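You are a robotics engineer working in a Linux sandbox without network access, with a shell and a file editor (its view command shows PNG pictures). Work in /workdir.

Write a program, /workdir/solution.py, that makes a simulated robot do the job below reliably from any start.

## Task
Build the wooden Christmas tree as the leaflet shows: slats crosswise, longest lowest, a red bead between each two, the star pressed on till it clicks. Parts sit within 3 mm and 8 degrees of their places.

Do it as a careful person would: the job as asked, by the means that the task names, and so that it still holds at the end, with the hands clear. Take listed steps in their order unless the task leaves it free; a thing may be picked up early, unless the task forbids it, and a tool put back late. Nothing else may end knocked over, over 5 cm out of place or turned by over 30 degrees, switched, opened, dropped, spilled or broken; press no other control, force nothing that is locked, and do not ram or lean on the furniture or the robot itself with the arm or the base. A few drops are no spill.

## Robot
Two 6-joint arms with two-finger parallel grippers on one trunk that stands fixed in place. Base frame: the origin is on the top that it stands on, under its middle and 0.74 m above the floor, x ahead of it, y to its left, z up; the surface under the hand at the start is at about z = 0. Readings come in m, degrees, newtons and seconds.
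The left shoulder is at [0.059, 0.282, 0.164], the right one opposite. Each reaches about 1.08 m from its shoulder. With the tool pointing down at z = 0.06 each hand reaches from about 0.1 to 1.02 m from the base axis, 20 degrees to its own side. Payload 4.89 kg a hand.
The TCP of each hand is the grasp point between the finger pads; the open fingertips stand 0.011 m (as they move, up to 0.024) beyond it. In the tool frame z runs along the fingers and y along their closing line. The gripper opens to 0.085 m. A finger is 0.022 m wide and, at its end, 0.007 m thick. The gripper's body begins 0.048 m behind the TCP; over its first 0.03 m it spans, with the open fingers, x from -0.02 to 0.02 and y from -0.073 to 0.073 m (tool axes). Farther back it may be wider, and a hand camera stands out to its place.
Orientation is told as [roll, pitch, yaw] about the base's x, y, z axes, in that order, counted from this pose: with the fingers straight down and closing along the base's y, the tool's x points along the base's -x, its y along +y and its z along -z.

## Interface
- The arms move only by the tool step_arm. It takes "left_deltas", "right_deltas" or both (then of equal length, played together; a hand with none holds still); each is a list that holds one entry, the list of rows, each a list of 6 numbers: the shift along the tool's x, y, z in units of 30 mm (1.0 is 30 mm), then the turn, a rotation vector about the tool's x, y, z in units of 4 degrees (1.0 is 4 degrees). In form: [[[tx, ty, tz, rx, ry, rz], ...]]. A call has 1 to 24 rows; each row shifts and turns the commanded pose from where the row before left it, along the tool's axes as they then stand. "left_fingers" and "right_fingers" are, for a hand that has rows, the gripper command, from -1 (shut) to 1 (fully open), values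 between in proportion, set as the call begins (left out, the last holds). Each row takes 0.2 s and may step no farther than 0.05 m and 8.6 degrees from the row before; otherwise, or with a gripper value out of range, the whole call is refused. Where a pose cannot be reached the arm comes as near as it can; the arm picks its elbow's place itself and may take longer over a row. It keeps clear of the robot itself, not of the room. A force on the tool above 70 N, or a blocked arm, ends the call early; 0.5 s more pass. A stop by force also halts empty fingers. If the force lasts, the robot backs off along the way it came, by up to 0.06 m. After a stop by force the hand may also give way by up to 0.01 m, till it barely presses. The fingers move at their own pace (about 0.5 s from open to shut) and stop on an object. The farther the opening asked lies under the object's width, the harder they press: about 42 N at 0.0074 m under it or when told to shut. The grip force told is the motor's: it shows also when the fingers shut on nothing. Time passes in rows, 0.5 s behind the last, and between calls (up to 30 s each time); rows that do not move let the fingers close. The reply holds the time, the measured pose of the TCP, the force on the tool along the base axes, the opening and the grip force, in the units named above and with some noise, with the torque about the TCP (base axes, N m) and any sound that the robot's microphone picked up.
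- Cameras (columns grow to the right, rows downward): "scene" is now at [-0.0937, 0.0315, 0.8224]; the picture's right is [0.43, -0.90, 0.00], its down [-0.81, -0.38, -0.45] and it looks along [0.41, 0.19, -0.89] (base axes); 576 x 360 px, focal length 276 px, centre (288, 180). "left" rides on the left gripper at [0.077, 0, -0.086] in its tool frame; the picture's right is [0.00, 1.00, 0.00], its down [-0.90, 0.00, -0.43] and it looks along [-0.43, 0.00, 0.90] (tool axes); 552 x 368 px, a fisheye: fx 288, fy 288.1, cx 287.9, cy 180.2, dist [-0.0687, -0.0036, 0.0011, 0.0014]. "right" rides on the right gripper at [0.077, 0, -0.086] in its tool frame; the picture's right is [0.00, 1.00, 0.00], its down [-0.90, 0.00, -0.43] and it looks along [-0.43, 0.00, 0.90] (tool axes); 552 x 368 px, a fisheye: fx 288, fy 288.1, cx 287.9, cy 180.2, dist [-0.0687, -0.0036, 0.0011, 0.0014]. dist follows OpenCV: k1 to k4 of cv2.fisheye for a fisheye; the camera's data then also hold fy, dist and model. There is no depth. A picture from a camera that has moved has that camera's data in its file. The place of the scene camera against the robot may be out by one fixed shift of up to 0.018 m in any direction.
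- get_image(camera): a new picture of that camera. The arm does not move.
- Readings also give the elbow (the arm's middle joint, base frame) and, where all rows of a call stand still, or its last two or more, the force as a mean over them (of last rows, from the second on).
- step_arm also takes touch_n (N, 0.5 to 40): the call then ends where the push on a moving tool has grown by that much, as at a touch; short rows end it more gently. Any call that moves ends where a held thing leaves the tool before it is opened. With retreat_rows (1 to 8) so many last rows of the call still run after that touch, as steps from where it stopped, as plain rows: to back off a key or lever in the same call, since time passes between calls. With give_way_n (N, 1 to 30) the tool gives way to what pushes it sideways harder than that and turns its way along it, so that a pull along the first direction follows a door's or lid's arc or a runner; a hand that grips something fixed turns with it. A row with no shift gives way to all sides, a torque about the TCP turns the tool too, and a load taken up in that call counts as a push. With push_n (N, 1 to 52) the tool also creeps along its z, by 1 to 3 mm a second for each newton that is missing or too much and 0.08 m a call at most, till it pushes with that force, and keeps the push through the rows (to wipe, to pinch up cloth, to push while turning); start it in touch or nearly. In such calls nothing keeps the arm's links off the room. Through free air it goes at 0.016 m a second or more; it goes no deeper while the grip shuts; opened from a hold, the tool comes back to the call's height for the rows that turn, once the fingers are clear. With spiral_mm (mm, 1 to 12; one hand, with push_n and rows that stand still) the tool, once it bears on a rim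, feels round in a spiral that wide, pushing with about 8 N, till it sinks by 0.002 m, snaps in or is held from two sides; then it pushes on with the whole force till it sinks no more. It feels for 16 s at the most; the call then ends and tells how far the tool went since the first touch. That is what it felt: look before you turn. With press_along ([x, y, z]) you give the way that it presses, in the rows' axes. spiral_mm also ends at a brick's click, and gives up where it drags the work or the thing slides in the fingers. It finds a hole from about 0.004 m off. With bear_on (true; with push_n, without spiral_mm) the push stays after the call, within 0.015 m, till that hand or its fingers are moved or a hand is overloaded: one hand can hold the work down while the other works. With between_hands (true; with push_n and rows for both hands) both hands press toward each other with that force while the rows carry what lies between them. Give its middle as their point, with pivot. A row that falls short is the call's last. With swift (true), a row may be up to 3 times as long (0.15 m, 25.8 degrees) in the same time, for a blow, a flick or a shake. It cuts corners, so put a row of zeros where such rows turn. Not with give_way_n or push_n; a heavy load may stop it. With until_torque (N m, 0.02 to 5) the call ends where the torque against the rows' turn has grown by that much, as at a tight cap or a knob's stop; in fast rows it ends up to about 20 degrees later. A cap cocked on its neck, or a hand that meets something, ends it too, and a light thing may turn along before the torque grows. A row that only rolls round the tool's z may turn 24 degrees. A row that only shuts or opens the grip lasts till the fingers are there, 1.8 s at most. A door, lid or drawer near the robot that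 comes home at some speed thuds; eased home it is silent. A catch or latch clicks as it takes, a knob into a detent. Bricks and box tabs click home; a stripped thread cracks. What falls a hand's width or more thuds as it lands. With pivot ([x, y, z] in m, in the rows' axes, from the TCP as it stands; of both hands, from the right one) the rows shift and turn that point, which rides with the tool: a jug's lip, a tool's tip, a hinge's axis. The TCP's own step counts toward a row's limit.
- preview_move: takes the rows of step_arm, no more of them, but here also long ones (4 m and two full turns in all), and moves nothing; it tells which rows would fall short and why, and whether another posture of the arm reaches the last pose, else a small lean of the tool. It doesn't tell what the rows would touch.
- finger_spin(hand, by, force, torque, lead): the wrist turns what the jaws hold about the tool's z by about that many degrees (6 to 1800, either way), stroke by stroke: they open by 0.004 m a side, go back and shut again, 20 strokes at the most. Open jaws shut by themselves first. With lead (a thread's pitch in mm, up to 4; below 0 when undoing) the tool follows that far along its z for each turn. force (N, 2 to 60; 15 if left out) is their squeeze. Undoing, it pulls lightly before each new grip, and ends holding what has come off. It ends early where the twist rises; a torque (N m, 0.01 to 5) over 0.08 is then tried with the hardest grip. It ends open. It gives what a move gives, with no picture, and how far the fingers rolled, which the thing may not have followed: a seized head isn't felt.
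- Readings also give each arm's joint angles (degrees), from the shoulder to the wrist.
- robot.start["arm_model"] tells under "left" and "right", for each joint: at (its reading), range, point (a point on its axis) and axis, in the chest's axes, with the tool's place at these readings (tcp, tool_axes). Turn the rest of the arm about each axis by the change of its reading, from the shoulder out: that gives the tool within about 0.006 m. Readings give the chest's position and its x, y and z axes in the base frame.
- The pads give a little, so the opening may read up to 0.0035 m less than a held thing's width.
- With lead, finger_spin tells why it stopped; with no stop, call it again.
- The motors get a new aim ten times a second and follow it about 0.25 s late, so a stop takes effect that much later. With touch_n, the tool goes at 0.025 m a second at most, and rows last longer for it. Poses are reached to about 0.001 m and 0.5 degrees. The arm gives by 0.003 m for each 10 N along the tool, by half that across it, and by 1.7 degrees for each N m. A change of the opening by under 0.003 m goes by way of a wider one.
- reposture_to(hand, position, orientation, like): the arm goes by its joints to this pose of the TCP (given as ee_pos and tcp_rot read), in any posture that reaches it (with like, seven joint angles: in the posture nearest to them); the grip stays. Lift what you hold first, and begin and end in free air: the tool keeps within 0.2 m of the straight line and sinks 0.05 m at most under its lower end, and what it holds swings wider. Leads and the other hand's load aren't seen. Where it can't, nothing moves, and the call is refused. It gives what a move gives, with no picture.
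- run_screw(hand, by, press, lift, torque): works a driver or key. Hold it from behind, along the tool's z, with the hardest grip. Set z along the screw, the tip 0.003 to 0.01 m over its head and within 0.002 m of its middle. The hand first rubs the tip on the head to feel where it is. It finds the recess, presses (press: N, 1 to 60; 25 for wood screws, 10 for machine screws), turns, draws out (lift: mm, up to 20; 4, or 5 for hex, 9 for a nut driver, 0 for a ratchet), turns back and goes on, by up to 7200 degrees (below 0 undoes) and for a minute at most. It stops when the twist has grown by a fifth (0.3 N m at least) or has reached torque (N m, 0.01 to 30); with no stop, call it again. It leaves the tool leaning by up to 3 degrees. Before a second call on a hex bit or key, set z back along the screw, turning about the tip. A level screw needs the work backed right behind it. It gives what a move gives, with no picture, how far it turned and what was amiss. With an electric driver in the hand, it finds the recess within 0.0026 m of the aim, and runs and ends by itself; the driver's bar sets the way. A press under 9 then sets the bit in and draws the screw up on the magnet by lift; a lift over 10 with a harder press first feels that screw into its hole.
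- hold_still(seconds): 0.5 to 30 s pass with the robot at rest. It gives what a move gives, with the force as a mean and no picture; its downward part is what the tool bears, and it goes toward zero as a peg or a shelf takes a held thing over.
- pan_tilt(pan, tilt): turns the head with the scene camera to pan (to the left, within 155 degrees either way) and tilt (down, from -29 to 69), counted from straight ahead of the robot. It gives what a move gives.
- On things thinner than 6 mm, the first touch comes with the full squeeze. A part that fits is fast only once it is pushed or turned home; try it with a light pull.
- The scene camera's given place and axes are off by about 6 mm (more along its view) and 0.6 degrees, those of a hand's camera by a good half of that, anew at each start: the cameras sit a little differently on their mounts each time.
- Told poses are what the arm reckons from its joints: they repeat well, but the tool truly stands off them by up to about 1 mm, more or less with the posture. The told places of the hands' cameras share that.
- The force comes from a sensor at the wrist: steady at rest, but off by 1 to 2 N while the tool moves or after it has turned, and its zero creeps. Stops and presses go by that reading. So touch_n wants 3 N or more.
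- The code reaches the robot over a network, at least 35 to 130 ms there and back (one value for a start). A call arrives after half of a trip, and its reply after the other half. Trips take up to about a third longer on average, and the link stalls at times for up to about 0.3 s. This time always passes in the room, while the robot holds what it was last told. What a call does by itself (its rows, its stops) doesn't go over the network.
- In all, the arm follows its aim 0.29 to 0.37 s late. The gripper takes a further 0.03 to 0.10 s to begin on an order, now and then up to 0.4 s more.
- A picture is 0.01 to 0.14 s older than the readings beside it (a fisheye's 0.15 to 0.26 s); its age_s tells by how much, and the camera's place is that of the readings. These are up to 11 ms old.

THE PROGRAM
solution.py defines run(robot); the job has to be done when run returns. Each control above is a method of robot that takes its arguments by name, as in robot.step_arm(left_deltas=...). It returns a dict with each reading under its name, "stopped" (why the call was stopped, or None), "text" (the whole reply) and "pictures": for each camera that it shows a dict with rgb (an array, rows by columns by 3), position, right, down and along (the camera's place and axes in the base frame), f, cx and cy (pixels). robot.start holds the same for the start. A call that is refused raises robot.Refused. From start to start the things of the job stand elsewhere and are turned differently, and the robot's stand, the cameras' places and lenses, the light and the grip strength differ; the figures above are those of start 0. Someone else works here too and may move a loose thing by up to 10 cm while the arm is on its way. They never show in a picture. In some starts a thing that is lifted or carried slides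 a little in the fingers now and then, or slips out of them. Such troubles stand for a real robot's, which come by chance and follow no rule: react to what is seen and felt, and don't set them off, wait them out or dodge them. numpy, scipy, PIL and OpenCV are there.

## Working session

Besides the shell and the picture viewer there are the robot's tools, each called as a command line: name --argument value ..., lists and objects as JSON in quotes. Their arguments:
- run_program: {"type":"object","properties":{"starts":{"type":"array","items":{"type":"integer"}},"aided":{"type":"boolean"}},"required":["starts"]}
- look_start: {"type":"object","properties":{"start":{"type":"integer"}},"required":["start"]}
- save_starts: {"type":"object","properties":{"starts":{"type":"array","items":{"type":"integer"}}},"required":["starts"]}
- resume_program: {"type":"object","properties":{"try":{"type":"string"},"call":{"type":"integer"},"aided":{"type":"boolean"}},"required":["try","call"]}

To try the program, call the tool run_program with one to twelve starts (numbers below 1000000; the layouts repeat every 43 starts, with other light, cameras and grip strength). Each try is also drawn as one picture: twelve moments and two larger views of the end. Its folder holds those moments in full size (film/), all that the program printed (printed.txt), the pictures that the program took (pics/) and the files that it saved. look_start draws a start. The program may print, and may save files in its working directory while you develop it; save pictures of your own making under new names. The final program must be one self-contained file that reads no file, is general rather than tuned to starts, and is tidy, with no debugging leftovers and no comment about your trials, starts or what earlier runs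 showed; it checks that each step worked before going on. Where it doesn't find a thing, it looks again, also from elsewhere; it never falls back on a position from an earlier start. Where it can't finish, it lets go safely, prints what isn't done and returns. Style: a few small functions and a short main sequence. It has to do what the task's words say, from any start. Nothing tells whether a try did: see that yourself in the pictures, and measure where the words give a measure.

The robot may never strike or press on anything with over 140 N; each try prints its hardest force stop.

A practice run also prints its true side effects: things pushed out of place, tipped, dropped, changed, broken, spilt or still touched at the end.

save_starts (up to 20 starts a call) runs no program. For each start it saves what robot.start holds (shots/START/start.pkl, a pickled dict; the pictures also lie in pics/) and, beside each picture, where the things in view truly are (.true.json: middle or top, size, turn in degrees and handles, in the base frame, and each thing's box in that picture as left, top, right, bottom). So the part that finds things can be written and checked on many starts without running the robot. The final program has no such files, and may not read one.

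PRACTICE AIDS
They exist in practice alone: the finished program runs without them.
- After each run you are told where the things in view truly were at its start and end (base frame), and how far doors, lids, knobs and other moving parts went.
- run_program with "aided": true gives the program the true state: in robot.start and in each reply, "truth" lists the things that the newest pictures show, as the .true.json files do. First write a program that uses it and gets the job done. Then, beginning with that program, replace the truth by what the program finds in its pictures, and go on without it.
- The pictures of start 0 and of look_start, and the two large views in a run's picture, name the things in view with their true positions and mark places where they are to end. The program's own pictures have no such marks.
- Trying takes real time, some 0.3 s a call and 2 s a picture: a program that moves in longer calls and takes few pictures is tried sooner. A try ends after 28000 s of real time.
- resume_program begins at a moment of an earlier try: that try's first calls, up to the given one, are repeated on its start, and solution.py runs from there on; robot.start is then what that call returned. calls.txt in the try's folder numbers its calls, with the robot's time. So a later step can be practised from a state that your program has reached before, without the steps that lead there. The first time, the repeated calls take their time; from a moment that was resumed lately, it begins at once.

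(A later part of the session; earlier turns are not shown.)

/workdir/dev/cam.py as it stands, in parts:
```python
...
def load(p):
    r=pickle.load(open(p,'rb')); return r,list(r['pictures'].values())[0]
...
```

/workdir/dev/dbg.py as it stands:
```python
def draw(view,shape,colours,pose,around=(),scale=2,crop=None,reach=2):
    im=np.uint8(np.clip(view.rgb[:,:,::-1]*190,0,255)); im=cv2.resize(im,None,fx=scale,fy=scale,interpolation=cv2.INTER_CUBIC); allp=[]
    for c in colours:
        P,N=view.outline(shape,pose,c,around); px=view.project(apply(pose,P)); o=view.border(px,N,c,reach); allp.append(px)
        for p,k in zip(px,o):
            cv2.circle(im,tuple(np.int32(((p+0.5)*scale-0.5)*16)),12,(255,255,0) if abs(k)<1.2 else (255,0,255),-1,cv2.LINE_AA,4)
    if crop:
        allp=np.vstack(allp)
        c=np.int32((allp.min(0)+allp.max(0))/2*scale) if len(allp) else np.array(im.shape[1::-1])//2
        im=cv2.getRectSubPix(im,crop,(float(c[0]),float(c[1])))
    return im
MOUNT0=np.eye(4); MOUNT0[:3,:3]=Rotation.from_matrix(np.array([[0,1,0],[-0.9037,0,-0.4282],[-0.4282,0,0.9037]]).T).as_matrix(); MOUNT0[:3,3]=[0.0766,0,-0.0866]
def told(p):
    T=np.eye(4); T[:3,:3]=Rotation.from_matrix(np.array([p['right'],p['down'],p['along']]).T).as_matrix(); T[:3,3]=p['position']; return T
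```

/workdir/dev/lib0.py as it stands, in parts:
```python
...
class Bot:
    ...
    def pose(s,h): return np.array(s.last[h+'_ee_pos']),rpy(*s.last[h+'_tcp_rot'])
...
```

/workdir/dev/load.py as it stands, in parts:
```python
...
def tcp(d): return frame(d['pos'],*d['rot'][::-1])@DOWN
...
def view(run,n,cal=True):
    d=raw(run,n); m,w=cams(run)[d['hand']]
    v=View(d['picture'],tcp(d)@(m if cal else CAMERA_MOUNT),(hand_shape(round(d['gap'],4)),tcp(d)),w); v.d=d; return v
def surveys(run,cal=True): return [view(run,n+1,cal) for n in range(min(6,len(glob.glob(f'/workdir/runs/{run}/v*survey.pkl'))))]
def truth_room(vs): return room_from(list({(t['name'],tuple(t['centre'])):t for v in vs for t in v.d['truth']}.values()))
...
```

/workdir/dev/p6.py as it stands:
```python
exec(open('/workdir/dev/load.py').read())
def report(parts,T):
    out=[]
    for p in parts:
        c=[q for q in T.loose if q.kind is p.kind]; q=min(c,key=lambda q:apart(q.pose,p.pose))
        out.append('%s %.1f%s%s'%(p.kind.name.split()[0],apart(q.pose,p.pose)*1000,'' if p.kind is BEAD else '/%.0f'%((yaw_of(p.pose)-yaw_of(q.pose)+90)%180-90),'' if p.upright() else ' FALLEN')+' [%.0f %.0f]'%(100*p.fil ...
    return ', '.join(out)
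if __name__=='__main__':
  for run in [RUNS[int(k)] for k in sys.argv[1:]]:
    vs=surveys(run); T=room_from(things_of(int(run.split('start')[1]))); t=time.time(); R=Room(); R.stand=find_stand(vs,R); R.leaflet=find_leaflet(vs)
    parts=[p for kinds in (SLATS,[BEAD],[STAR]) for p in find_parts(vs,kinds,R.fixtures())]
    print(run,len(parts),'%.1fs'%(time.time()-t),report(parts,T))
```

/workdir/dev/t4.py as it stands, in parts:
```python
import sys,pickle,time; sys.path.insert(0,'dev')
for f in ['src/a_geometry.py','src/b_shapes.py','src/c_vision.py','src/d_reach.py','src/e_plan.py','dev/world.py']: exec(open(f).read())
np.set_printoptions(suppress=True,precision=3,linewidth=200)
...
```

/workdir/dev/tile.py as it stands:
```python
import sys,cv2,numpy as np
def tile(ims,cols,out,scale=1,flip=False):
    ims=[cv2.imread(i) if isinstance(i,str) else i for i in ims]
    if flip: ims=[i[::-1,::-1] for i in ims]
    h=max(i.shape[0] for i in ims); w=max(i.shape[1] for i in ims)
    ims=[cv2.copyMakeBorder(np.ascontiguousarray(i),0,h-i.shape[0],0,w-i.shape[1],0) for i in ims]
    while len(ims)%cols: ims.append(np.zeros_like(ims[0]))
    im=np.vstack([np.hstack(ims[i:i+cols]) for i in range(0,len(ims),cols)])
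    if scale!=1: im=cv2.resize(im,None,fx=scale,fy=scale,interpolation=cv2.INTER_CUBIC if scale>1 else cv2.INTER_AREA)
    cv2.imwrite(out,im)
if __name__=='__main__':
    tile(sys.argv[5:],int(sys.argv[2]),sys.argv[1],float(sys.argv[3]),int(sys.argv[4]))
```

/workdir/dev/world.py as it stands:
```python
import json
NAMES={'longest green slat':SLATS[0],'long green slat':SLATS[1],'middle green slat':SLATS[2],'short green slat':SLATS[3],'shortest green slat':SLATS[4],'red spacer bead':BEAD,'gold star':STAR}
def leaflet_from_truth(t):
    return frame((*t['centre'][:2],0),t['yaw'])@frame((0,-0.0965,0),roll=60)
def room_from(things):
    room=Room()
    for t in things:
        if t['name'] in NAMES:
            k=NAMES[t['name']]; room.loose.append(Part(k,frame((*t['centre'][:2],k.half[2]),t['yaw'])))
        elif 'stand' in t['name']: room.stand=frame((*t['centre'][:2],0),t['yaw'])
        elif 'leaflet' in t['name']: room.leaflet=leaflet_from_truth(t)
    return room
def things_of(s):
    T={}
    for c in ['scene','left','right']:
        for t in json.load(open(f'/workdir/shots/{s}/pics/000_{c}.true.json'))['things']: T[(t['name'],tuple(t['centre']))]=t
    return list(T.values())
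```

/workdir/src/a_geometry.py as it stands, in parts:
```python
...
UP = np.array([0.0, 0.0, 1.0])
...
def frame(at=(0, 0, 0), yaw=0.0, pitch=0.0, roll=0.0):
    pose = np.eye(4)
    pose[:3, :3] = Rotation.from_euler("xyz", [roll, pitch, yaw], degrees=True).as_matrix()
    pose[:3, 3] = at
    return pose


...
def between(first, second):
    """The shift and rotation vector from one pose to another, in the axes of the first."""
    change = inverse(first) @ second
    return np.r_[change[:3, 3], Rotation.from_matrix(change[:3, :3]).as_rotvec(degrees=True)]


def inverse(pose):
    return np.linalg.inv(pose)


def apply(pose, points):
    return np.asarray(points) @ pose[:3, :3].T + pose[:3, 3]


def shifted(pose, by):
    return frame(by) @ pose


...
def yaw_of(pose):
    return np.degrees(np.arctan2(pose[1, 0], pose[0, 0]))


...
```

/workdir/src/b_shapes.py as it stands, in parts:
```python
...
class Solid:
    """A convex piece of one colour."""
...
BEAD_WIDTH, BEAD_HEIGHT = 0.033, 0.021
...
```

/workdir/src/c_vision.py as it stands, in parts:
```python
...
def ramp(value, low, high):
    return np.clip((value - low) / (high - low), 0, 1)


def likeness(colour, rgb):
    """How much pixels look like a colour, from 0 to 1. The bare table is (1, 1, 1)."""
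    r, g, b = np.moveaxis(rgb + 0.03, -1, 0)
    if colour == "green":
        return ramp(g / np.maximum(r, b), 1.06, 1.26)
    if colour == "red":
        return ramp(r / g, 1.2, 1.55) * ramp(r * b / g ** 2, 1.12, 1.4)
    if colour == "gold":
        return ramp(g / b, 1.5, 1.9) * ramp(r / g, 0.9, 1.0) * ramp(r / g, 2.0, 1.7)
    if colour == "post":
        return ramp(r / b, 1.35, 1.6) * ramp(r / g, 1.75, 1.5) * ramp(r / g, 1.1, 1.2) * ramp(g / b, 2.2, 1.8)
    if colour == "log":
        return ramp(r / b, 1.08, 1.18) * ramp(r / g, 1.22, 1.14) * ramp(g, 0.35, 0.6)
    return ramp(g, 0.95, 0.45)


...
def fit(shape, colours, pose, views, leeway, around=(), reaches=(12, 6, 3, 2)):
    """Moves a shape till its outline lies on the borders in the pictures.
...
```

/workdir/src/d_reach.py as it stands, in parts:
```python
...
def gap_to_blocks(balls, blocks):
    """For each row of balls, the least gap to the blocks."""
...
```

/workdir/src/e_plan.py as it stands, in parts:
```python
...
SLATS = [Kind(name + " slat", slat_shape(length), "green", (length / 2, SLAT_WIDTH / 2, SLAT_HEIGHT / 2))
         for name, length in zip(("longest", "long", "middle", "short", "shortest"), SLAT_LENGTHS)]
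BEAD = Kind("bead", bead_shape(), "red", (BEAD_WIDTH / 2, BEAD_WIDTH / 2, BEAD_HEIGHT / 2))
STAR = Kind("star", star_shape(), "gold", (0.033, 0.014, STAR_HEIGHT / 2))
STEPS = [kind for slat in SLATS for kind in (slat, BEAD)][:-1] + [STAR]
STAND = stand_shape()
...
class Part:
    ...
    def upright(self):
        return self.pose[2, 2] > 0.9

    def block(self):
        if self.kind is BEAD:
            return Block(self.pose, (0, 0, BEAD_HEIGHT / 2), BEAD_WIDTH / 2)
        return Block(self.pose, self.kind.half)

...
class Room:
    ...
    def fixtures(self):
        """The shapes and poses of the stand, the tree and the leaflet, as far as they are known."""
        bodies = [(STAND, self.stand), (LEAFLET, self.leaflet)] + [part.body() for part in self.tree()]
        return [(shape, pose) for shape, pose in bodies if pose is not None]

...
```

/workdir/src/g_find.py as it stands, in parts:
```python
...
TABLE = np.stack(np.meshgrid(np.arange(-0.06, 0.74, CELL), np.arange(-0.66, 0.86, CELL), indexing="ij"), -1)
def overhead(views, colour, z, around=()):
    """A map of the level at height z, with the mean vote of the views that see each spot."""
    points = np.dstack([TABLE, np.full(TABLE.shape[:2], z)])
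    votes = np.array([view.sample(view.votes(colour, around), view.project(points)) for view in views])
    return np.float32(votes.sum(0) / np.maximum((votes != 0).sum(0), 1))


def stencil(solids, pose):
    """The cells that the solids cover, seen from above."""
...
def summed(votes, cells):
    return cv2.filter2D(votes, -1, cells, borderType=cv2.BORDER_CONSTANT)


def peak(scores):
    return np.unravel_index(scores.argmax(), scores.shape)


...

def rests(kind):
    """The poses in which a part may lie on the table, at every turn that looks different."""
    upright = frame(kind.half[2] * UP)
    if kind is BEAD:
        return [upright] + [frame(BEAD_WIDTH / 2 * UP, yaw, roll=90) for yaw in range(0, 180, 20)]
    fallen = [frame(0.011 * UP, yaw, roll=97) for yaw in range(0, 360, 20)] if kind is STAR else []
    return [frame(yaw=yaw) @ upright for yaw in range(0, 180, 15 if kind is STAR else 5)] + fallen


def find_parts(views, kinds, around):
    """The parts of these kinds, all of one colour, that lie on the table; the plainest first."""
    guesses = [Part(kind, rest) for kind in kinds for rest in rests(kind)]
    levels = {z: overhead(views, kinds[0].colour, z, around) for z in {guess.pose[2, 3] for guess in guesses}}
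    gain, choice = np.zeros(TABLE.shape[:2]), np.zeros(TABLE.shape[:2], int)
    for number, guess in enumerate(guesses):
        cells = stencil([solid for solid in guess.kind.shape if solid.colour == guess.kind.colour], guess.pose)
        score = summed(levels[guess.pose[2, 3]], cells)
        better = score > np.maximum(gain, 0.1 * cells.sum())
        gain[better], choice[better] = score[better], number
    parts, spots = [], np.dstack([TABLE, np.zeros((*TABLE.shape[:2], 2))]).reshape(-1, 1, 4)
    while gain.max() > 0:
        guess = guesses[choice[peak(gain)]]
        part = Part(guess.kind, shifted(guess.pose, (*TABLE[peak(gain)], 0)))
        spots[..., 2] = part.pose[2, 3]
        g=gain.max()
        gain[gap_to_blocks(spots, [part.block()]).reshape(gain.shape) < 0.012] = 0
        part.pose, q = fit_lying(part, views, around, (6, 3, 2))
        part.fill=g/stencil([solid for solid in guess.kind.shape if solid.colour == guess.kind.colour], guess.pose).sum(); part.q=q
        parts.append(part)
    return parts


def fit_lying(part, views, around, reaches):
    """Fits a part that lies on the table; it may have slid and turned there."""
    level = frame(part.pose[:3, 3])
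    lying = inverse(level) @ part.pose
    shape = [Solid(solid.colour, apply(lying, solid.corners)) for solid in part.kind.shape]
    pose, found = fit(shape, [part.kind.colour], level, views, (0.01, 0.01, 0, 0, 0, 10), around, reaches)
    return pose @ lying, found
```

View /workdir/dev/a.png

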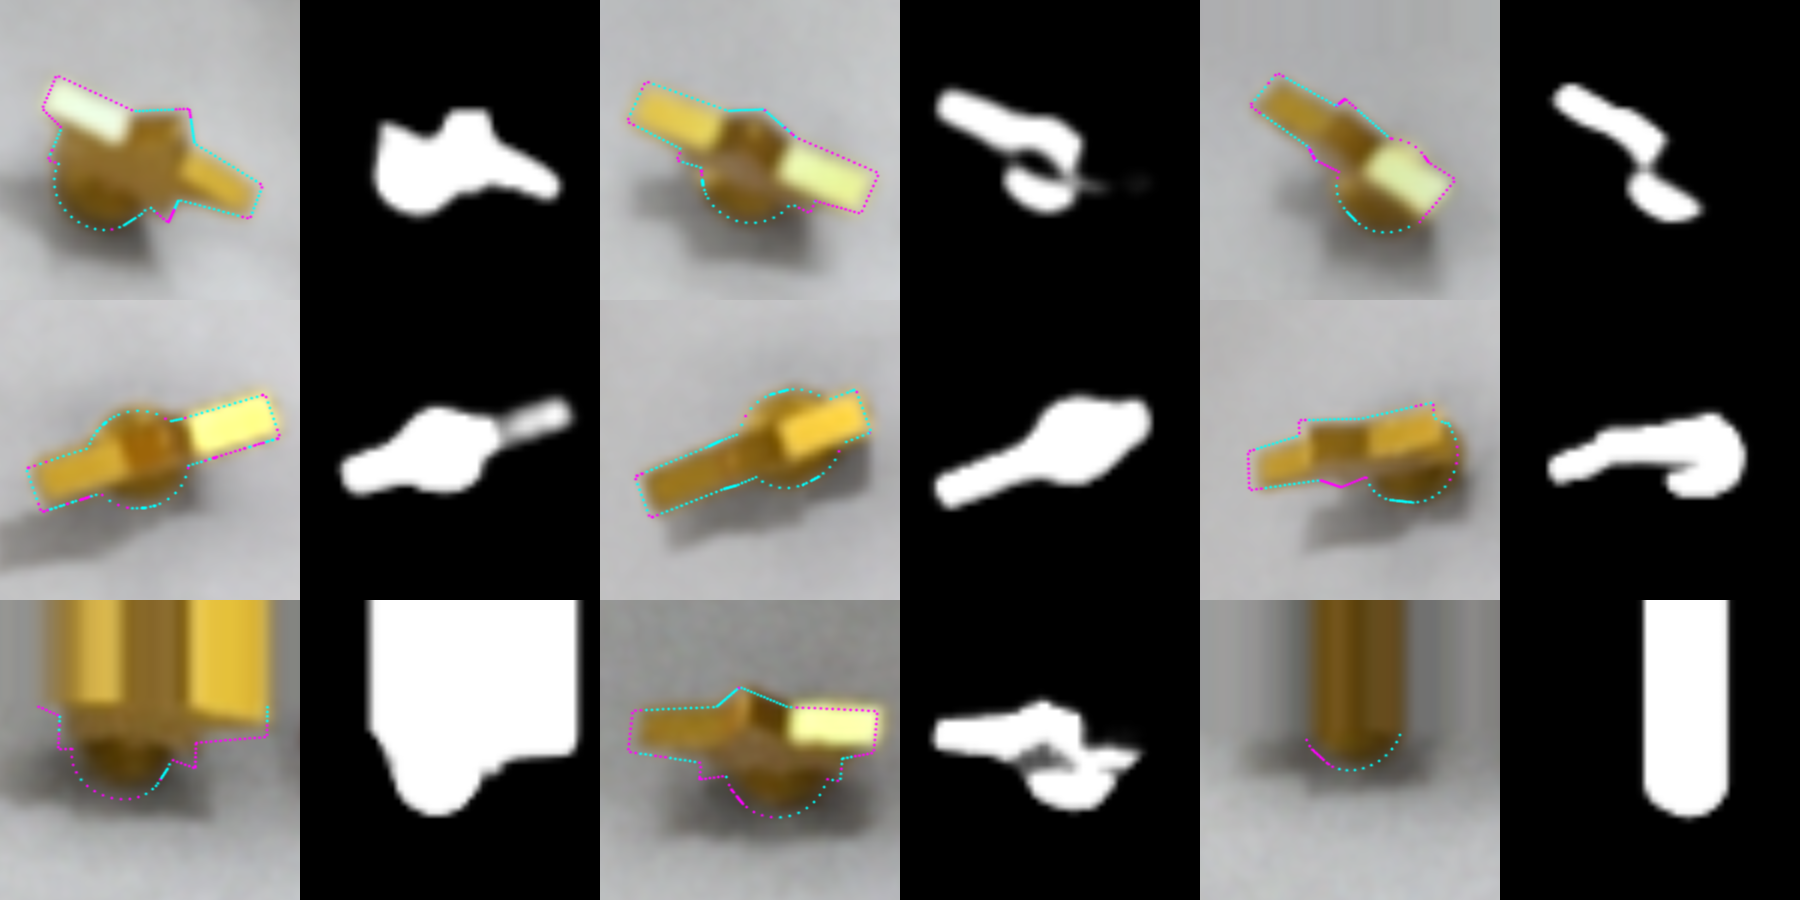

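```bash
cd /workdir && python - <<'E'
s=open('src/c_vision.py').read()
s=s.replace("return ramp(g / b, 1.5, 1.9) * ramp(r / g, 0.9, 1.0) * ramp(r / g, 2.0, 1.7)","return ramp(g / b * ramp(g, -7, 2), 1.05, 1.25) * ramp(r / g, 0.8, 0.9) * ramp(r / g, 2.0, 1.7)")
s=s.replace("return ramp(g / b * ramp(g, -7, 2), 1.05, 1.25)","return ramp(g / b, 1.14, 1.38)")
open('src/c_vision.py','w').write(s)
s=open('src/g_find.py').read()
s=s.replace("0.1 * cells.sum()","0.3 * cells.sum()")
s=s.replace("        parts.append(part)\n","        if q > 0.33:\n            parts.append(part)\n")
open('src/g_find.py','w').write(s)
E
(OMP_NUM_THREADS=1 python dev/p6.py 0 1 2 3 4 5 6 > /tmp/a.txt &  OMP_NUM_THREADS=1 python dev/p6.py 7 8 9 10 11 12 > /tmp/b.txt; wait); cat /tmp/a.txt /tmp/b.txt | sed 's/ longest.* star/ star/g'
cat > dev/p7.py <<'E'
exec(open('/workdir/dev/load.py').read())
run='006_start1'; F={f.split('/')[-1][5:-4]:int(f.split('/')[-1][1:4]) for f in glob.glob(f'/workdir/runs/{run}/v*.pkl')}
mm=np.array([1000]*3+[1]*3)
def tpose(v,kind,near):
    c=[t for t in v.d['truth'] if NAMES.get(t['name']) is kind]
    if not c: return None,None
    t=min(c,key=lambda t:np.linalg.norm(np.array(t['centre'])-near)); return frame(t['centre'],t['yaw']),t['tilt']
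room=truth_room(surveys(run)); ims=[]
for step in range(9):
    if step==3: continue
    kind=STEPS[step]; room.done=step if step<3 else 3
    vo=view(run,F[f'{step}_open']); T,_=tpose(vo,kind,tcp(vo.d)[:3,3]); T[2,3]=kind.half[2]; out=[]
    for tag in('ready','open','shut'):
        v=view(run,F[f'{step}_{tag}']); Tv,_=tpose(v,kind,T[:3,3]); Tv[2,3]=kind.half[2]
        p,q=fit_lying(Part(kind,shifted(Tv,(0.004,-0.003,0))@frame(yaw=2)),[v],[],(24,12,6,3,2)); h=inverse(tcp(v.d)); 
        out.append('%s %s %.1f q%.2f'%(tag,(p-Tv)[:2,3]*1000,between(Tv,p)[5]*(kind is not BEAD),q))
    print(step,kind.name,' | '.join(out))
    hold=h@p
    if step==8: break
    if kind is BEAD: hold=hold@frame(yaw=-yaw_of(p)+yaw_of(tcp(v.d)))
    vs=[view(run,F[f'{step}_over{k}']) for k in range(3)]
    for vv in [v]+vs:
        g=tcp(vv.d)@hold; P,q=fit(kind.shape,[kind.colour],g,[vv],(0.004,0.0005,0.003,0.5,4,0.5*(kind is not BEAD)),reaches=(20,10,5,3,2)); Tv,tl=tpose(vv,kind,g[:3,3])
        print('      hand',between(g,P)*mm,'q%.2f'%q,'err',(P-Tv)[:3,3]*1000,'tilt %.1f/%d'%(np.degrees(np.arccos(min(P[2,2],1))),tl))
    ims.append(draw(vv,kind.shape,[kind.colour],P,scale=2,crop=(440,620)))
    st=[t for t in vs[2].d['truth']+vs[1].d['truth'] if 'stand' in t['name']][0]; S=frame((*st['centre'][:2],0),st['yaw'])
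    for w in vs: w.hand=(w.hand[0]+[Solid('hand',apply(inverse(tcp(vv.d))@P,s.corners)) for s in kind.shape],w.hand[1])
    for sub in(vs[:2],vs):
        Q,q=fit(STAND[4:],['post'],shifted(S,(0.003,-0.003,0))@frame(yaw=5),sub,(0.005,0.005,0.002,0,0,6),reaches=(16,8,4,2,2)); print('      post',(Q-S)[:3,3]*1000,'%.1f'%between(S,Q)[5],'q%.2f'%q,end='')
    print()
tile(ims,4,'/workdir/dev/a.png')
E
OMP_NUM_THREADS=1 python dev/p7.py
```

```text
007_start0 10 4.9s star 4.5/-0 [80 67]
007_start2 10 6.3s star 1.4/-1 [92 82]
007_start3 9 5.4s longest 3.0/-0 [97 77], long 1.6/-0 [95 70], middle 2.5/-1 [95 73], short 2.2/-1 [94 70], shortest 1.2/1 [92 74], bead 2.0 [97 81], bead 1.3 [95 81], bead 2.5 [95 80], bead 0.8 [93 81]
007_start4 10 5.4s star 1.4/0 [79 77]
007_start5 10 5.3s star 1.0/0 [85 81]
007_start6 10 5.4s star 1.1/-1 [90 81]
007_start7 10 5.4s star 0.6/-0 [90 82]
007_start8 10 6.2s star 1.6/-0 [85 65]
007_start9 9 5.5s longest 0.5/1 [95 81], long 0.5/-0 [94 73], middle 0.4/0 [93 71], short 1.1/1 [93 75], shortest 1.3/1 [93 66], bead 0.5 [93 86], bead 0.9 [93 86], bead 0.3 [89 85], bead 0.7 [89 83]
007_start10 10 5.3s star 0.8/1 [78 82]
007_start11 10 5.5s star 3.4/0 [90 71]
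007_start12 9 5.3s longest 2.1/0 [96 82], long 0.9/-0 [96 81], middle 1.4/-0 [93 71], short 1.1/0 [96 68], shortest 1.3/0 [94 65], bead 0.6 [95 74], bead 0.7 [93 78], bead 0.6 [92 77], bead 0.3 [88 78]
006_start1 10 5.7s star 2.3/-0 [85 82]
0 longest slat ready [-0.51 -1.3 ] -0.5 q0.87 | open [-0.39  0.46] -0.5 q0.91 | shut [-0.06  0.57] -0.4 q0.89
      hand [ 0.07  0.03 -0.4   0.01 -0.29 -0.03] q0.93 err [-0.03  0.49 -0.9 ] tilt 0.3/0
      hand [ 0.07  0.08 -0.5   0.02 -0.28  0.02] q0.88 err [ 0.29 -0.13 -0.12] tilt 0.6/0
      hand [ 0.13  0.07 -0.46  0.03 -0.31  0.03] q0.95 err [ 0.75  0.11 -0.28] tilt 0.6/0
      hand [ 0.09  0.08 -0.5   0.03 -0.29  0.02] q0.94 err [ 0.59  0.23 -0.21] tilt 0.6/0
      post [-0.47 -0.29 -1.18] 2.1 q0.83      post [-0.47 -0.29 -1.18] 2.1 q0.83
1 bead ready [0.44 0.77] 0.0 q0.87 | open [2.03 1.44] 0.0 q0.62 | shut [2.04 2.26] 0.0 q0.68
      hand [ 0.8   0.01  0.34  0.01  0.5  -0.  ] q0.68 err [ 1.35  1.84 -0.16] tilt 0.5/0
      hand [ 5.11  0.1   0.5  -0.01  4.31 -0.  ] q0.77 err [1.62 0.01 0.3 ] tilt 4.3/4
      hand [5.47 0.08 0.63 0.02 4.14 0.  ] q0.75 err [1.36 0.59 0.23] tilt 4.1/4
      hand [ 2.65  0.12 -0.95  0.    1.81  0.  ] q0.64 err [ 4.08  0.87 -1.65] tilt 1.8/4
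      post [ 0.86  0.29 -1.17] 2.5 q0.67      post [ 0.94  0.05 -1.12] 1.7 q0.66
2 long slat ready [-0.08 -3.56] 0.0 q0.96 | open [-0.19  0.95] -0.1 q0.71 | shut [-0.1   1.69] -0.2 q0.69
      hand [ 1.59  0.17  0.23  0.07 -0.41  0.27] q0.96 err [ 0.07  0.1  -0.27] tilt 0.4/0
      hand [ 1.5   0.18  0.16 -0.01 -0.42  0.28] q0.93 err [ 0.31  0.42 -0.07] tilt 0.7/0
      hand [ 1.51  0.18  0.16 -0.01 -0.42  0.27] q0.95 err [ 0.22  0.81 -0.27] tilt 0.7/0
      hand [ 1.5   0.17  0.17  0.   -0.41  0.28] q0.95 err [ 0.7  -0.08  0.14] tilt 0.7/0
      post [-0.55  0.98 -0.2 ] 4.9 q0.08      post [-0.55  0.98 -0.2 ] 4.9 q0.08
4 middle slat ready [0.54 1.5 ] 0.2 q0.90 | open [ 0.18 -0.25] 0.1 q0.95 | shut [-0.42 -0.53] 0.3 q0.91
      hand [ 0.07 -0.01 -0.31  0.01  0.24 -0.02] q0.91 err [-0.43 -0.6  -0.81] tilt 0.2/0
      hand [ 0.21 -0.04 -0.6   0.04  0.15 -0.02] q0.93 err [ 0.35 -0.76 -0.33] tilt 0.7/1
      hand [ 0.24 -0.04 -3.62 -0.03  4.18 -0.06] q0.95 err [ 0.57 -0.15 -0.05] tilt 4.5/4
      hand [ 0.31 -0.04 -3.68 -0.03  4.17 -0.05] q0.96 err [ 0.63  0.73 -0.92] tilt 4.5/4
      post [ 1.05 -0.45 -1.2 ] 1.3 q0.75      post [ 1.05 -0.45 -1.2 ] 1.3 q0.75
5 bead ready [-1.61 -1.  ] 0.0 q0.80 | open [-0.52  0.94] 0.0 q0.56 | shut [0.32 0.84] 0.0 q0.67
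      hand [-0.98  0.02 -0.48  0.01  0.57  0.  ] q0.66 err [ 1.18  1.31 -0.98] tilt 0.6/0
      hand [-1.27  0.02 -0.51 -0.01  0.3  -0.  ] q0.80 err [ 1.07 -0.11 -0.04] tilt 0.2/0
      hand [-1.06  0.02 -0.42 -0.    0.19  0.  ] q0.82 err [ 0.75 -0.43 -0.55] tilt 0.1/0
      hand [-1.11  0.03 -0.45 -0.    0.18 -0.  ] q0.78 err [ 0.9  -0.33 -0.18] tilt 0.1/0
      post [ 0.36 -0.18 -0.43] 1.5 q0.68      post [ 0.35 -0.39 -0.52] 1.2 q0.69
6 short slat ready [-0.06 -0.41] -0.7 q0.79 | open [0.5  1.04] -0.5 q0.95 | shut [0.31 0.68] -0.4 q0.92
      hand [ 0.54  0.01 -0.42  0.03 -0.08  0.02] q0.89 err [ 0.76  0.98 -0.92] tilt 0.1/0
      hand [ 0.79  0.02 -0.55 -0.   -0.16 -0.  ] q0.87 err [ 0.32  1.58 -0.3 ] tilt 0.2/0
      hand [ 0.71  0.02 -0.51 -0.01 -0.13  0.  ] q0.89 err [-0.07  1.19 -0.46] tilt 0.1/0
      hand [ 0.68  0.03 -0.49  0.01 -0.13  0.04] q0.90 err [ 0.06  0.98 -0.53] tilt 0.2/0
      post [ 0.04  0.34 -0.84] 0.9 q0.72      post [ 0.04  0.34 -0.83] 1.0 q0.66
7 bead ready [-0.4  -0.65] 0.0 q0.82 | open [0.2  0.16] 0.0 q0.89 | shut [-0.36  0.6 ] 0.0 q0.86
      hand [-0.37  0.01 -0.25  0.01 -0.09  0.  ] q0.89 err [-0.09  0.85 -0.75] tilt 0.1/0
      hand [-0.49 -0.08 -0.22 -0.01  0.1   0.  ] q0.88 err [0.13 1.55 0.16] tilt 0.1/0
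      hand [-0.64 -0.02 -0.35  0.01  0.16  0.  ] q0.90 err [0.38 0.69 0.11] tilt 0.0/0
      hand [-0.54  0.02 -0.26  0.    0.25  0.  ] q0.87 err [-0.55  1.53  0.21] tilt 0.2/0
      post [-0.11  0.24 -0.66] 1.0 q0.57      post [ 0.02  0.13 -0.66] 1.3 q0.51
8 shortest slat ready [ 0.85 -0.3 ] -0.6 q0.96 | open [-0.02 -0.96] -0.5 q0.87 | shut [-0.09 -0.15] 1.4 q0.88
```

View /workdir/dev/a.png

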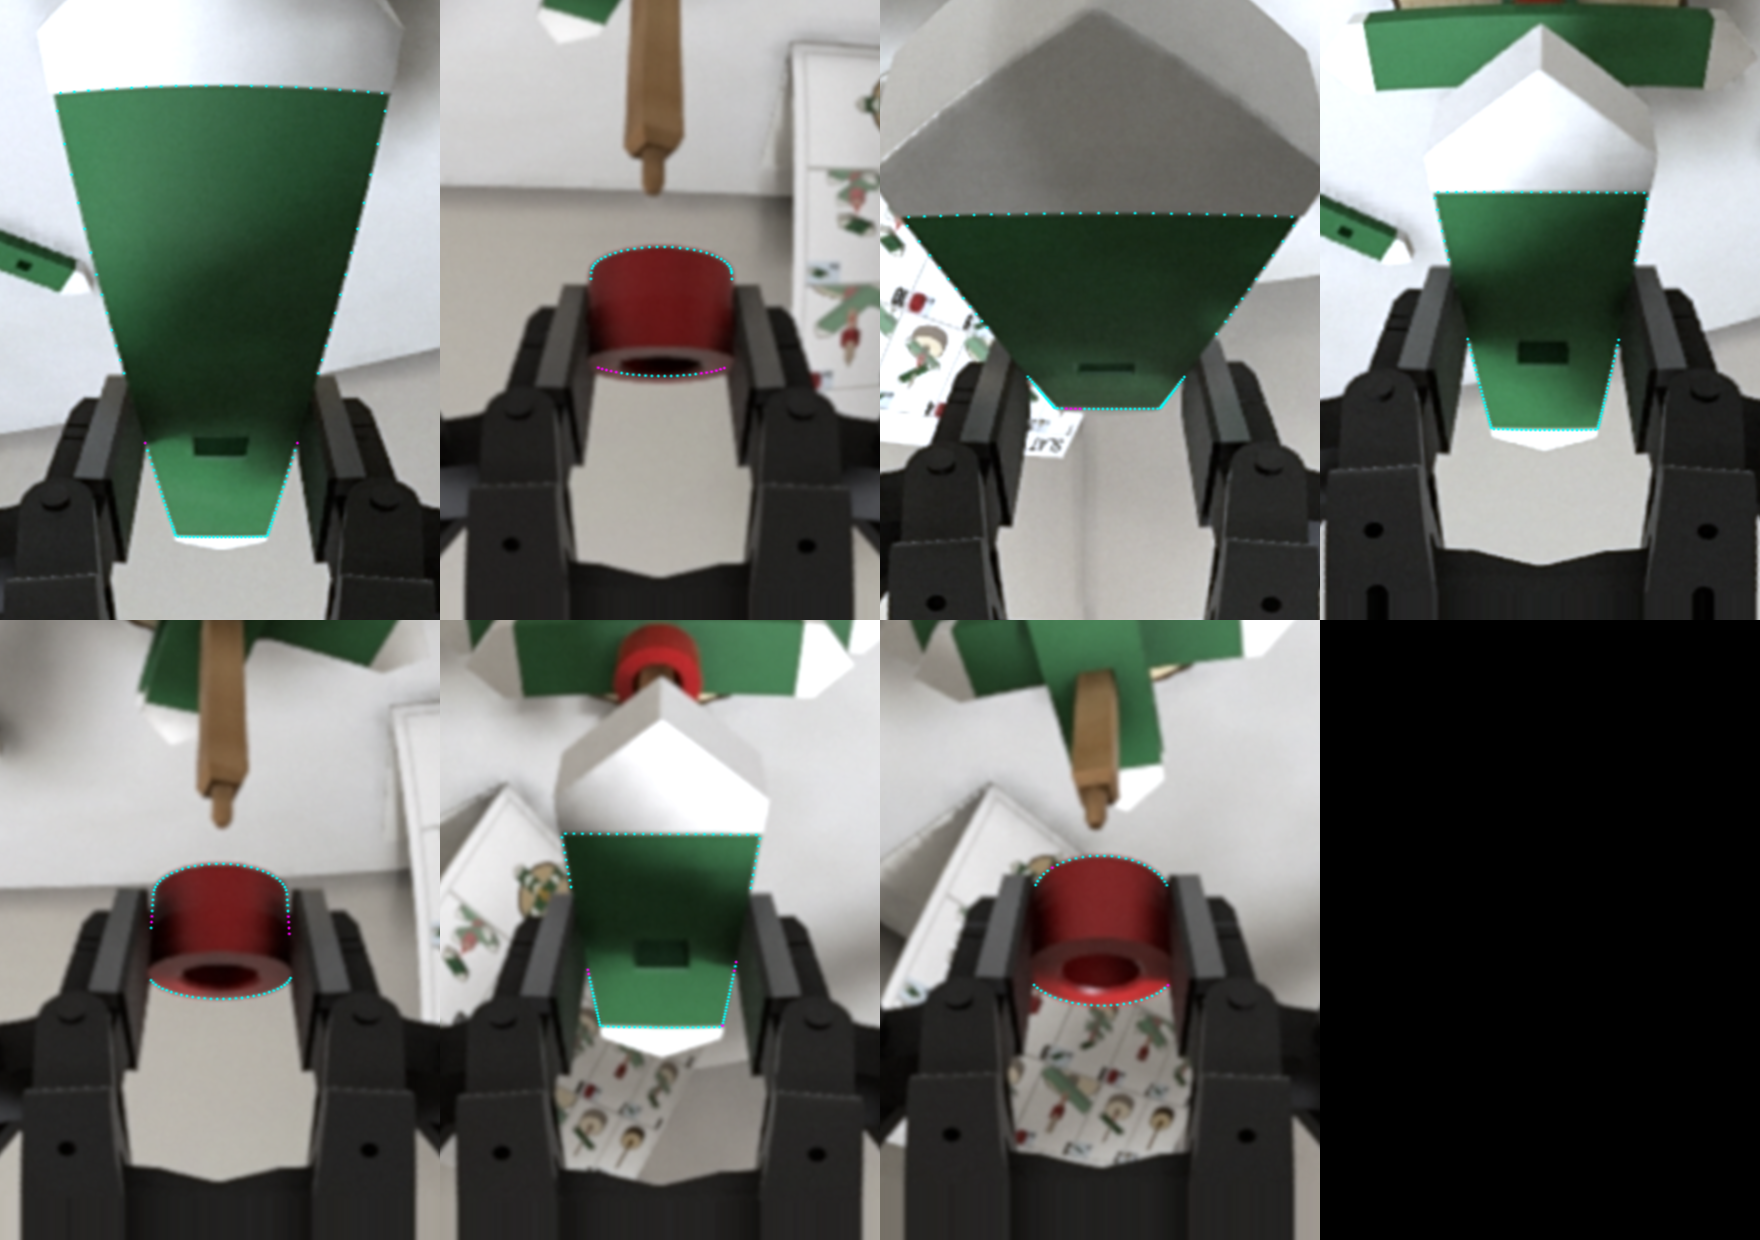

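```bash
cd /workdir && cat > /tmp/q.py <<'E'
exec(open('/workdir/dev/load.py').read())
for n in (21,17,57):
    v=view('006_start1',n); r,g,b=np.moveaxis(v.rgb[244:268,262]+0.03,-1,0); print(n,'g',g,'\n  r/g',r/g,'\n  rb/gg',r*b/g/g)
src=open('/workdir/src/g_find.py').read().replace("        if q > 0.33:","        print(part.pose[:3,3],part.upright(),part.fill,q)\n        if q > 0.33:"); exec(src)
for run in ('007_start3','007_start9','007_start12'):
    vs=surveys(run); T=room_from(things_of(int(run.split('start')[1]))); print([p.pose[:3,3] for p in T.loose if p.kind is STAR]); find_parts(vs,[STAR],T.fixtures())
E
OMP_NUM_THREADS=1 python /tmp/q.py
```

```text
21 g [0.24 0.32 0.37 0.39 0.39 0.39 0.4  0.41 0.41 0.4  0.4  0.42 0.43 0.47 0.58 0.74 0.87 0.93 0.94 0.94 0.94 0.94 0.94 0.94] 
  r/g [1.74 1.44 1.31 1.27 1.26 1.27 1.26 1.25 1.27 1.32 1.36 1.38 1.38 1.32 1.21 1.11 1.06 1.03 1.03 1.03 1.03 1.03 1.03 1.03] 
  rb/gg [1.65 1.39 1.26 1.21 1.2  1.21 1.2  1.18 1.2  1.24 1.3  1.34 1.33 1.25 1.15 1.06 1.02 0.99 0.98 0.98 0.98 0.98 0.98 0.97]
17 g [0.07 0.08 0.16 0.27 0.37 0.42 0.43 0.42 0.4  0.39 0.4  0.44 0.55 0.72 0.88 0.97 1.   1.   1.   1.   1.   1.   1.   0.99] 
  r/g [2.96 2.76 2.01 1.66 1.54 1.53 1.55 1.6  1.68 1.75 1.77 1.7  1.49 1.26 1.11 1.04 1.01 1.   1.   1.01 1.01 1.01 1.   1.01] 
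  rb/gg [2.47 2.19 1.76 1.59 1.51 1.48 1.5  1.54 1.61 1.67 1.69 1.62 1.44 1.24 1.1  1.03 1.01 1.   1.   1.   1.   1.   1.   1.  ]
57 g [0.08 0.14 0.23 0.3  0.33 0.34 0.34 0.34 0.34 0.35 0.36 0.36 0.36 0.36 0.36 0.37 0.38 0.39 0.43 0.54 0.71 0.86 0.94 0.96] 
  r/g [2.82 2.   1.63 1.46 1.43 1.44 1.47 1.48 1.49 1.49 1.51 1.58 1.69 1.8  1.91 1.99 2.03 2.02 1.86 1.55 1.29 1.14 1.07 1.04] 
  rb/gg [2.49 1.82 1.58 1.41 1.36 1.37 1.39 1.41 1.44 1.43 1.43 1.51 1.62 1.72 1.86 1.93 1.96 1.94 1.76 1.47 1.23 1.09 1.02 0.99]
[array([ 0.25, -0.19,  0.04])]
[ 0.24 -0.21  0.01] False 0.42671781142734555 0.13689419411085824
[array([ 0.33, -0.22,  0.04])]
[ 0.34 -0.24  0.01] False 0.3931619735365191 0.19864664525245512
[array([ 0.39, -0.24,  0.04])]
[ 0.39 -0.24  0.01] False 0.5062722279776145 0.15678215062006964
```

```bash
cd /workdir && python - <<'E'
s=open('src/c_vision.py').read()
s=s.replace("return ramp(r / g, 1.2, 1.55) * ramp(r * b / g ** 2, 1.12, 1.4)","return ramp(r / g, 1.1, 1.24) * ramp(r * b / g ** 2, 1.07, 1.21)")
open('src/c_vision.py','w').write(s)
s=open('src/g_find.py').read()
s=s[:s.index('def rests(')]+'''def rests(kind, fallen):
    """The poses in which a part may stand on the table, or lie fallen, at every turn that looks different."""
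    if not fallen:
        return [frame(kind.half[2] * UP, yaw) for yaw in range(0, 1 if kind is BEAD else 180, 5)]
    if kind is BEAD:
        return [frame(BEAD_WIDTH / 2 * UP, yaw, roll=90) for yaw in range(0, 180, 15)]
    return [frame(0.011 * UP, yaw, roll=97) for yaw in range(0, 360, 12)] if kind is STAR else []


def spotted(views, guesses, around):
    """Lays each guess on every spot of the table, and gives the parts that explain the most of their colour."""
    levels = {z: overhead(views, guesses[0].kind.colour, z, around) for z in {guess.pose[2, 3] for guess in guesses}}
    gain, choice = np.zeros(TABLE.shape[:2]), np.zeros(TABLE.shape[:2], int)
    for number, guess in enumerate(guesses):
        cells = stencil([solid for solid in guess.kind.shape if solid.colour == guess.kind.colour], guess.pose)
        score = summed(levels[guess.pose[2, 3]], cells)
        better = score > np.maximum(gain, 0.35 * cells.sum())
        gain[better], choice[better] = score[better], number
    while gain.max() > 0:
        guess = guesses[choice[peak(gain)]]
        part = Part(guess.kind, shifted(guess.pose, (*TABLE[peak(gain)], 0)))
        spots = np.dstack([TABLE, 0 * TABLE + (part.pose[2, 3], 0.012)]).reshape(-1, 1, 4)
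        gain[gap_to_blocks(spots, [part.block()]).reshape(gain.shape) < 0] = 0
        yield part


def fit_lying(part, views, around, reaches):
    """Fits a part that lies on the table; it may have slid and turned there."""
    level = frame(part.pose[:3, 3])
    lying = inverse(level) @ part.pose
    shape = [Solid(solid.colour, apply(lying, solid.corners)) for solid in part.kind.shape]
    turn = 0 if part.kind is BEAD and part.upright() else 10
    pose, found = fit(shape, [part.kind.colour], level, views, (0.01, 0.01, 0, 0, 0, turn), around, reaches)
    return Part(part.kind, pose @ lying), found


def find_parts(views, around):
    """The loose parts on the table, the plainest first."""
    fits, parts = [], []
    for kinds, fallen in itertools.product((SLATS, [BEAD], [STAR]), (False, True)):
        guesses = [Part(kind, rest) for kind in kinds for rest in rests(kind, fallen)]
        fits += [fit_lying(part, views, around, (6, 3, 2)) for part in spotted(views, guesses, around)]
    for part, found in sorted(fits, key=lambda result: -result[1]):
        part.q=found
        if found > 0.33 and gap_to_blocks(np.array([[[*part.pose[:3, 3], 0.005]]]), [p.block() for p in parts]) > 0:
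            parts.append(part)
    return parts
'''
open('src/g_find.py','w').write(s)
s=open('dev/p6.py').read()
s=s.replace("+' [%.0f %.0f]'%(100*p.fill,100*p.q)","+' [%.0f]'%(100*p.q)").replace("[p for kinds in (SLATS,[BEAD],[STAR]) for p in find_parts(vs,kinds,R.fixtures())]","find_parts(vs,R.fixtures())")
open('dev/p6.py','w').write(s)
s=open('dev/p7.py').read()
s=s.replace("(24,12,6,3,2)); h=","(24,12,6,3,2)); p=p.pose; h=")
open('dev/p7.py','w').write(s)
E
(OMP_NUM_THREADS=1 python dev/p6.py 0 1 2 3 4 5 6 > /tmp/a.txt &  OMP_NUM_THREADS=1 python dev/p6.py 7 8 9 10 11 12 > /tmp/b.txt; wait); cat /tmp/a.txt /tmp/b.txt | sed 's/ [0-9.]*\/[-0-9]* / /g; s/bead [0-9.]* /b/g'; OMP_NUM_THREADS=1 python dev/p7.py | grep -A4 bead
```

```text
007_start0 10 5.0s star [68], b[64], b[63], b[63], longest [62], b[62], shortest [62], middle [56], long [55], short [53]
007_start2 10 7.0s b[93], b[91], b[89], b[83], star [82], shortest [79], short [79], longest [76], middle [72], long [72]
007_start3 10 6.5s b[82], b[82], b[80], b[79], star [78], longest [77], shortest [74], middle [73], long [70], short [70]
007_start4 10 6.3s b[91], b[91], b[91], b[90], star [76], middle [76], short [75], longest [73], long [72], shortest [63]
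007_start5 10 6.2s b[87], b[82], star [81], longest [81], b[80], b[79], short [78], middle [78], shortest [75], long [71]
007_start6 10 5.8s b[91], b[89], b[88], b[87], star [81], shortest [76], longest [74], short [72], middle [70], long [61]
007_start7 10 6.0s b[84], b[83], b[82], star [82], b[79], short [75], shortest [72], long [71], longest [69], middle [66]
007_start8 10 6.7s b[79], b[76], b[75], b[75], short [73], shortest [65], star [65], middle [63], longest [63], long [59]
007_start9 10 6.9s b[86], b[86], b[83], b[83], longest [81], short [75], star [73], long [73], middle [71], shortest [66]
007_start10 10 6.0s b[90], b[88], b[86], b[86], star [82], longest [79], short [78], middle [76], long [76], shortest [69]
007_start11 10 6.8s b[92], b[91], b[89], b[84], longest [79], middle [77], short [76], long [74], star [71], shortest [64]
007_start12 10 6.5s longest [82], long [81], b[79], b[78], b[77], b[74], middle [71], star [70], short [68], shortest [65]
006_start1 10 5.8s b[86], b[86], b[85], b[84], star [82], short [81], longest [76], shortest [74], middle [74], long [72]
1 bead ready [0.46 0.77] 0.0 q0.87 | open [2.06 1.43] 0.0 q0.89 | shut [2.01 2.25] 0.0 q0.61
      hand [ 1.18 -0.04  0.46 -0.    0.3  -0.  ] q0.68 err [ 0.97  1.69 -0.04] tilt 0.3/0
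      hand [5.36 0.13 0.61 0.01 4.24 0.  ] q0.97 err [ 1.35 -0.02  0.41] tilt 4.2/4
      hand [ 5.66  0.06  0.71  0.    4.07 -0.  ] q0.92 err [1.14 0.61 0.31] tilt 4.1/4
      hand [ 5.26  0.13  0.59  0.01  4.34 -0.  ] q0.97 err [ 1.44  0.67 -0.11] tilt 4.3/4
--
5 bead ready [-1.49 -1.05] 0.0 q0.70 | open [-0.4   0.86] 0.0 q0.78 | shut [0.31 0.84] 0.0 q0.62
      hand [-0.97  0.02 -0.47  0.02  0.58 -0.  ] q0.59 err [ 1.15  1.31 -0.97] tilt 0.6/0
      hand [-1.2   0.02 -0.49 -0.    0.27  0.  ] q0.72 err [ 0.99 -0.09 -0.02] tilt 0.2/0
      hand [-1.07  0.05 -0.43  0.    0.18 -0.  ] q0.70 err [ 0.76 -0.45 -0.55] tilt 0.1/0
      hand [-1.26  0.01 -0.53 -0.    0.36 -0.  ] q0.72 err [ 1.05 -0.32 -0.26] tilt 0.3/0
--
7 bead ready [-0.34 -0.79] 0.0 q0.84 | open [0.18 0.18] 0.0 q0.92 | shut [-0.35  0.6 ] 0.0 q0.78
      hand [-0.27  0.01 -0.18  0.01 -0.26  0.  ] q0.75 err [-0.14  0.78 -0.68] tilt 0.3/0
      hand [-0.41 -0.1  -0.16 -0.01 -0.03 -0.  ] q0.82 err [0.09 1.49 0.22] tilt 0.2/0
      hand [-0.57  0.01 -0.31  0.01  0.06 -0.  ] q0.86 err [0.38 0.62 0.15] tilt 0.1/0
      hand [-0.52 -0.01 -0.26 -0.    0.27 -0.  ] q0.82 err [-0.58  1.54  0.22] tilt 0.2/0
```

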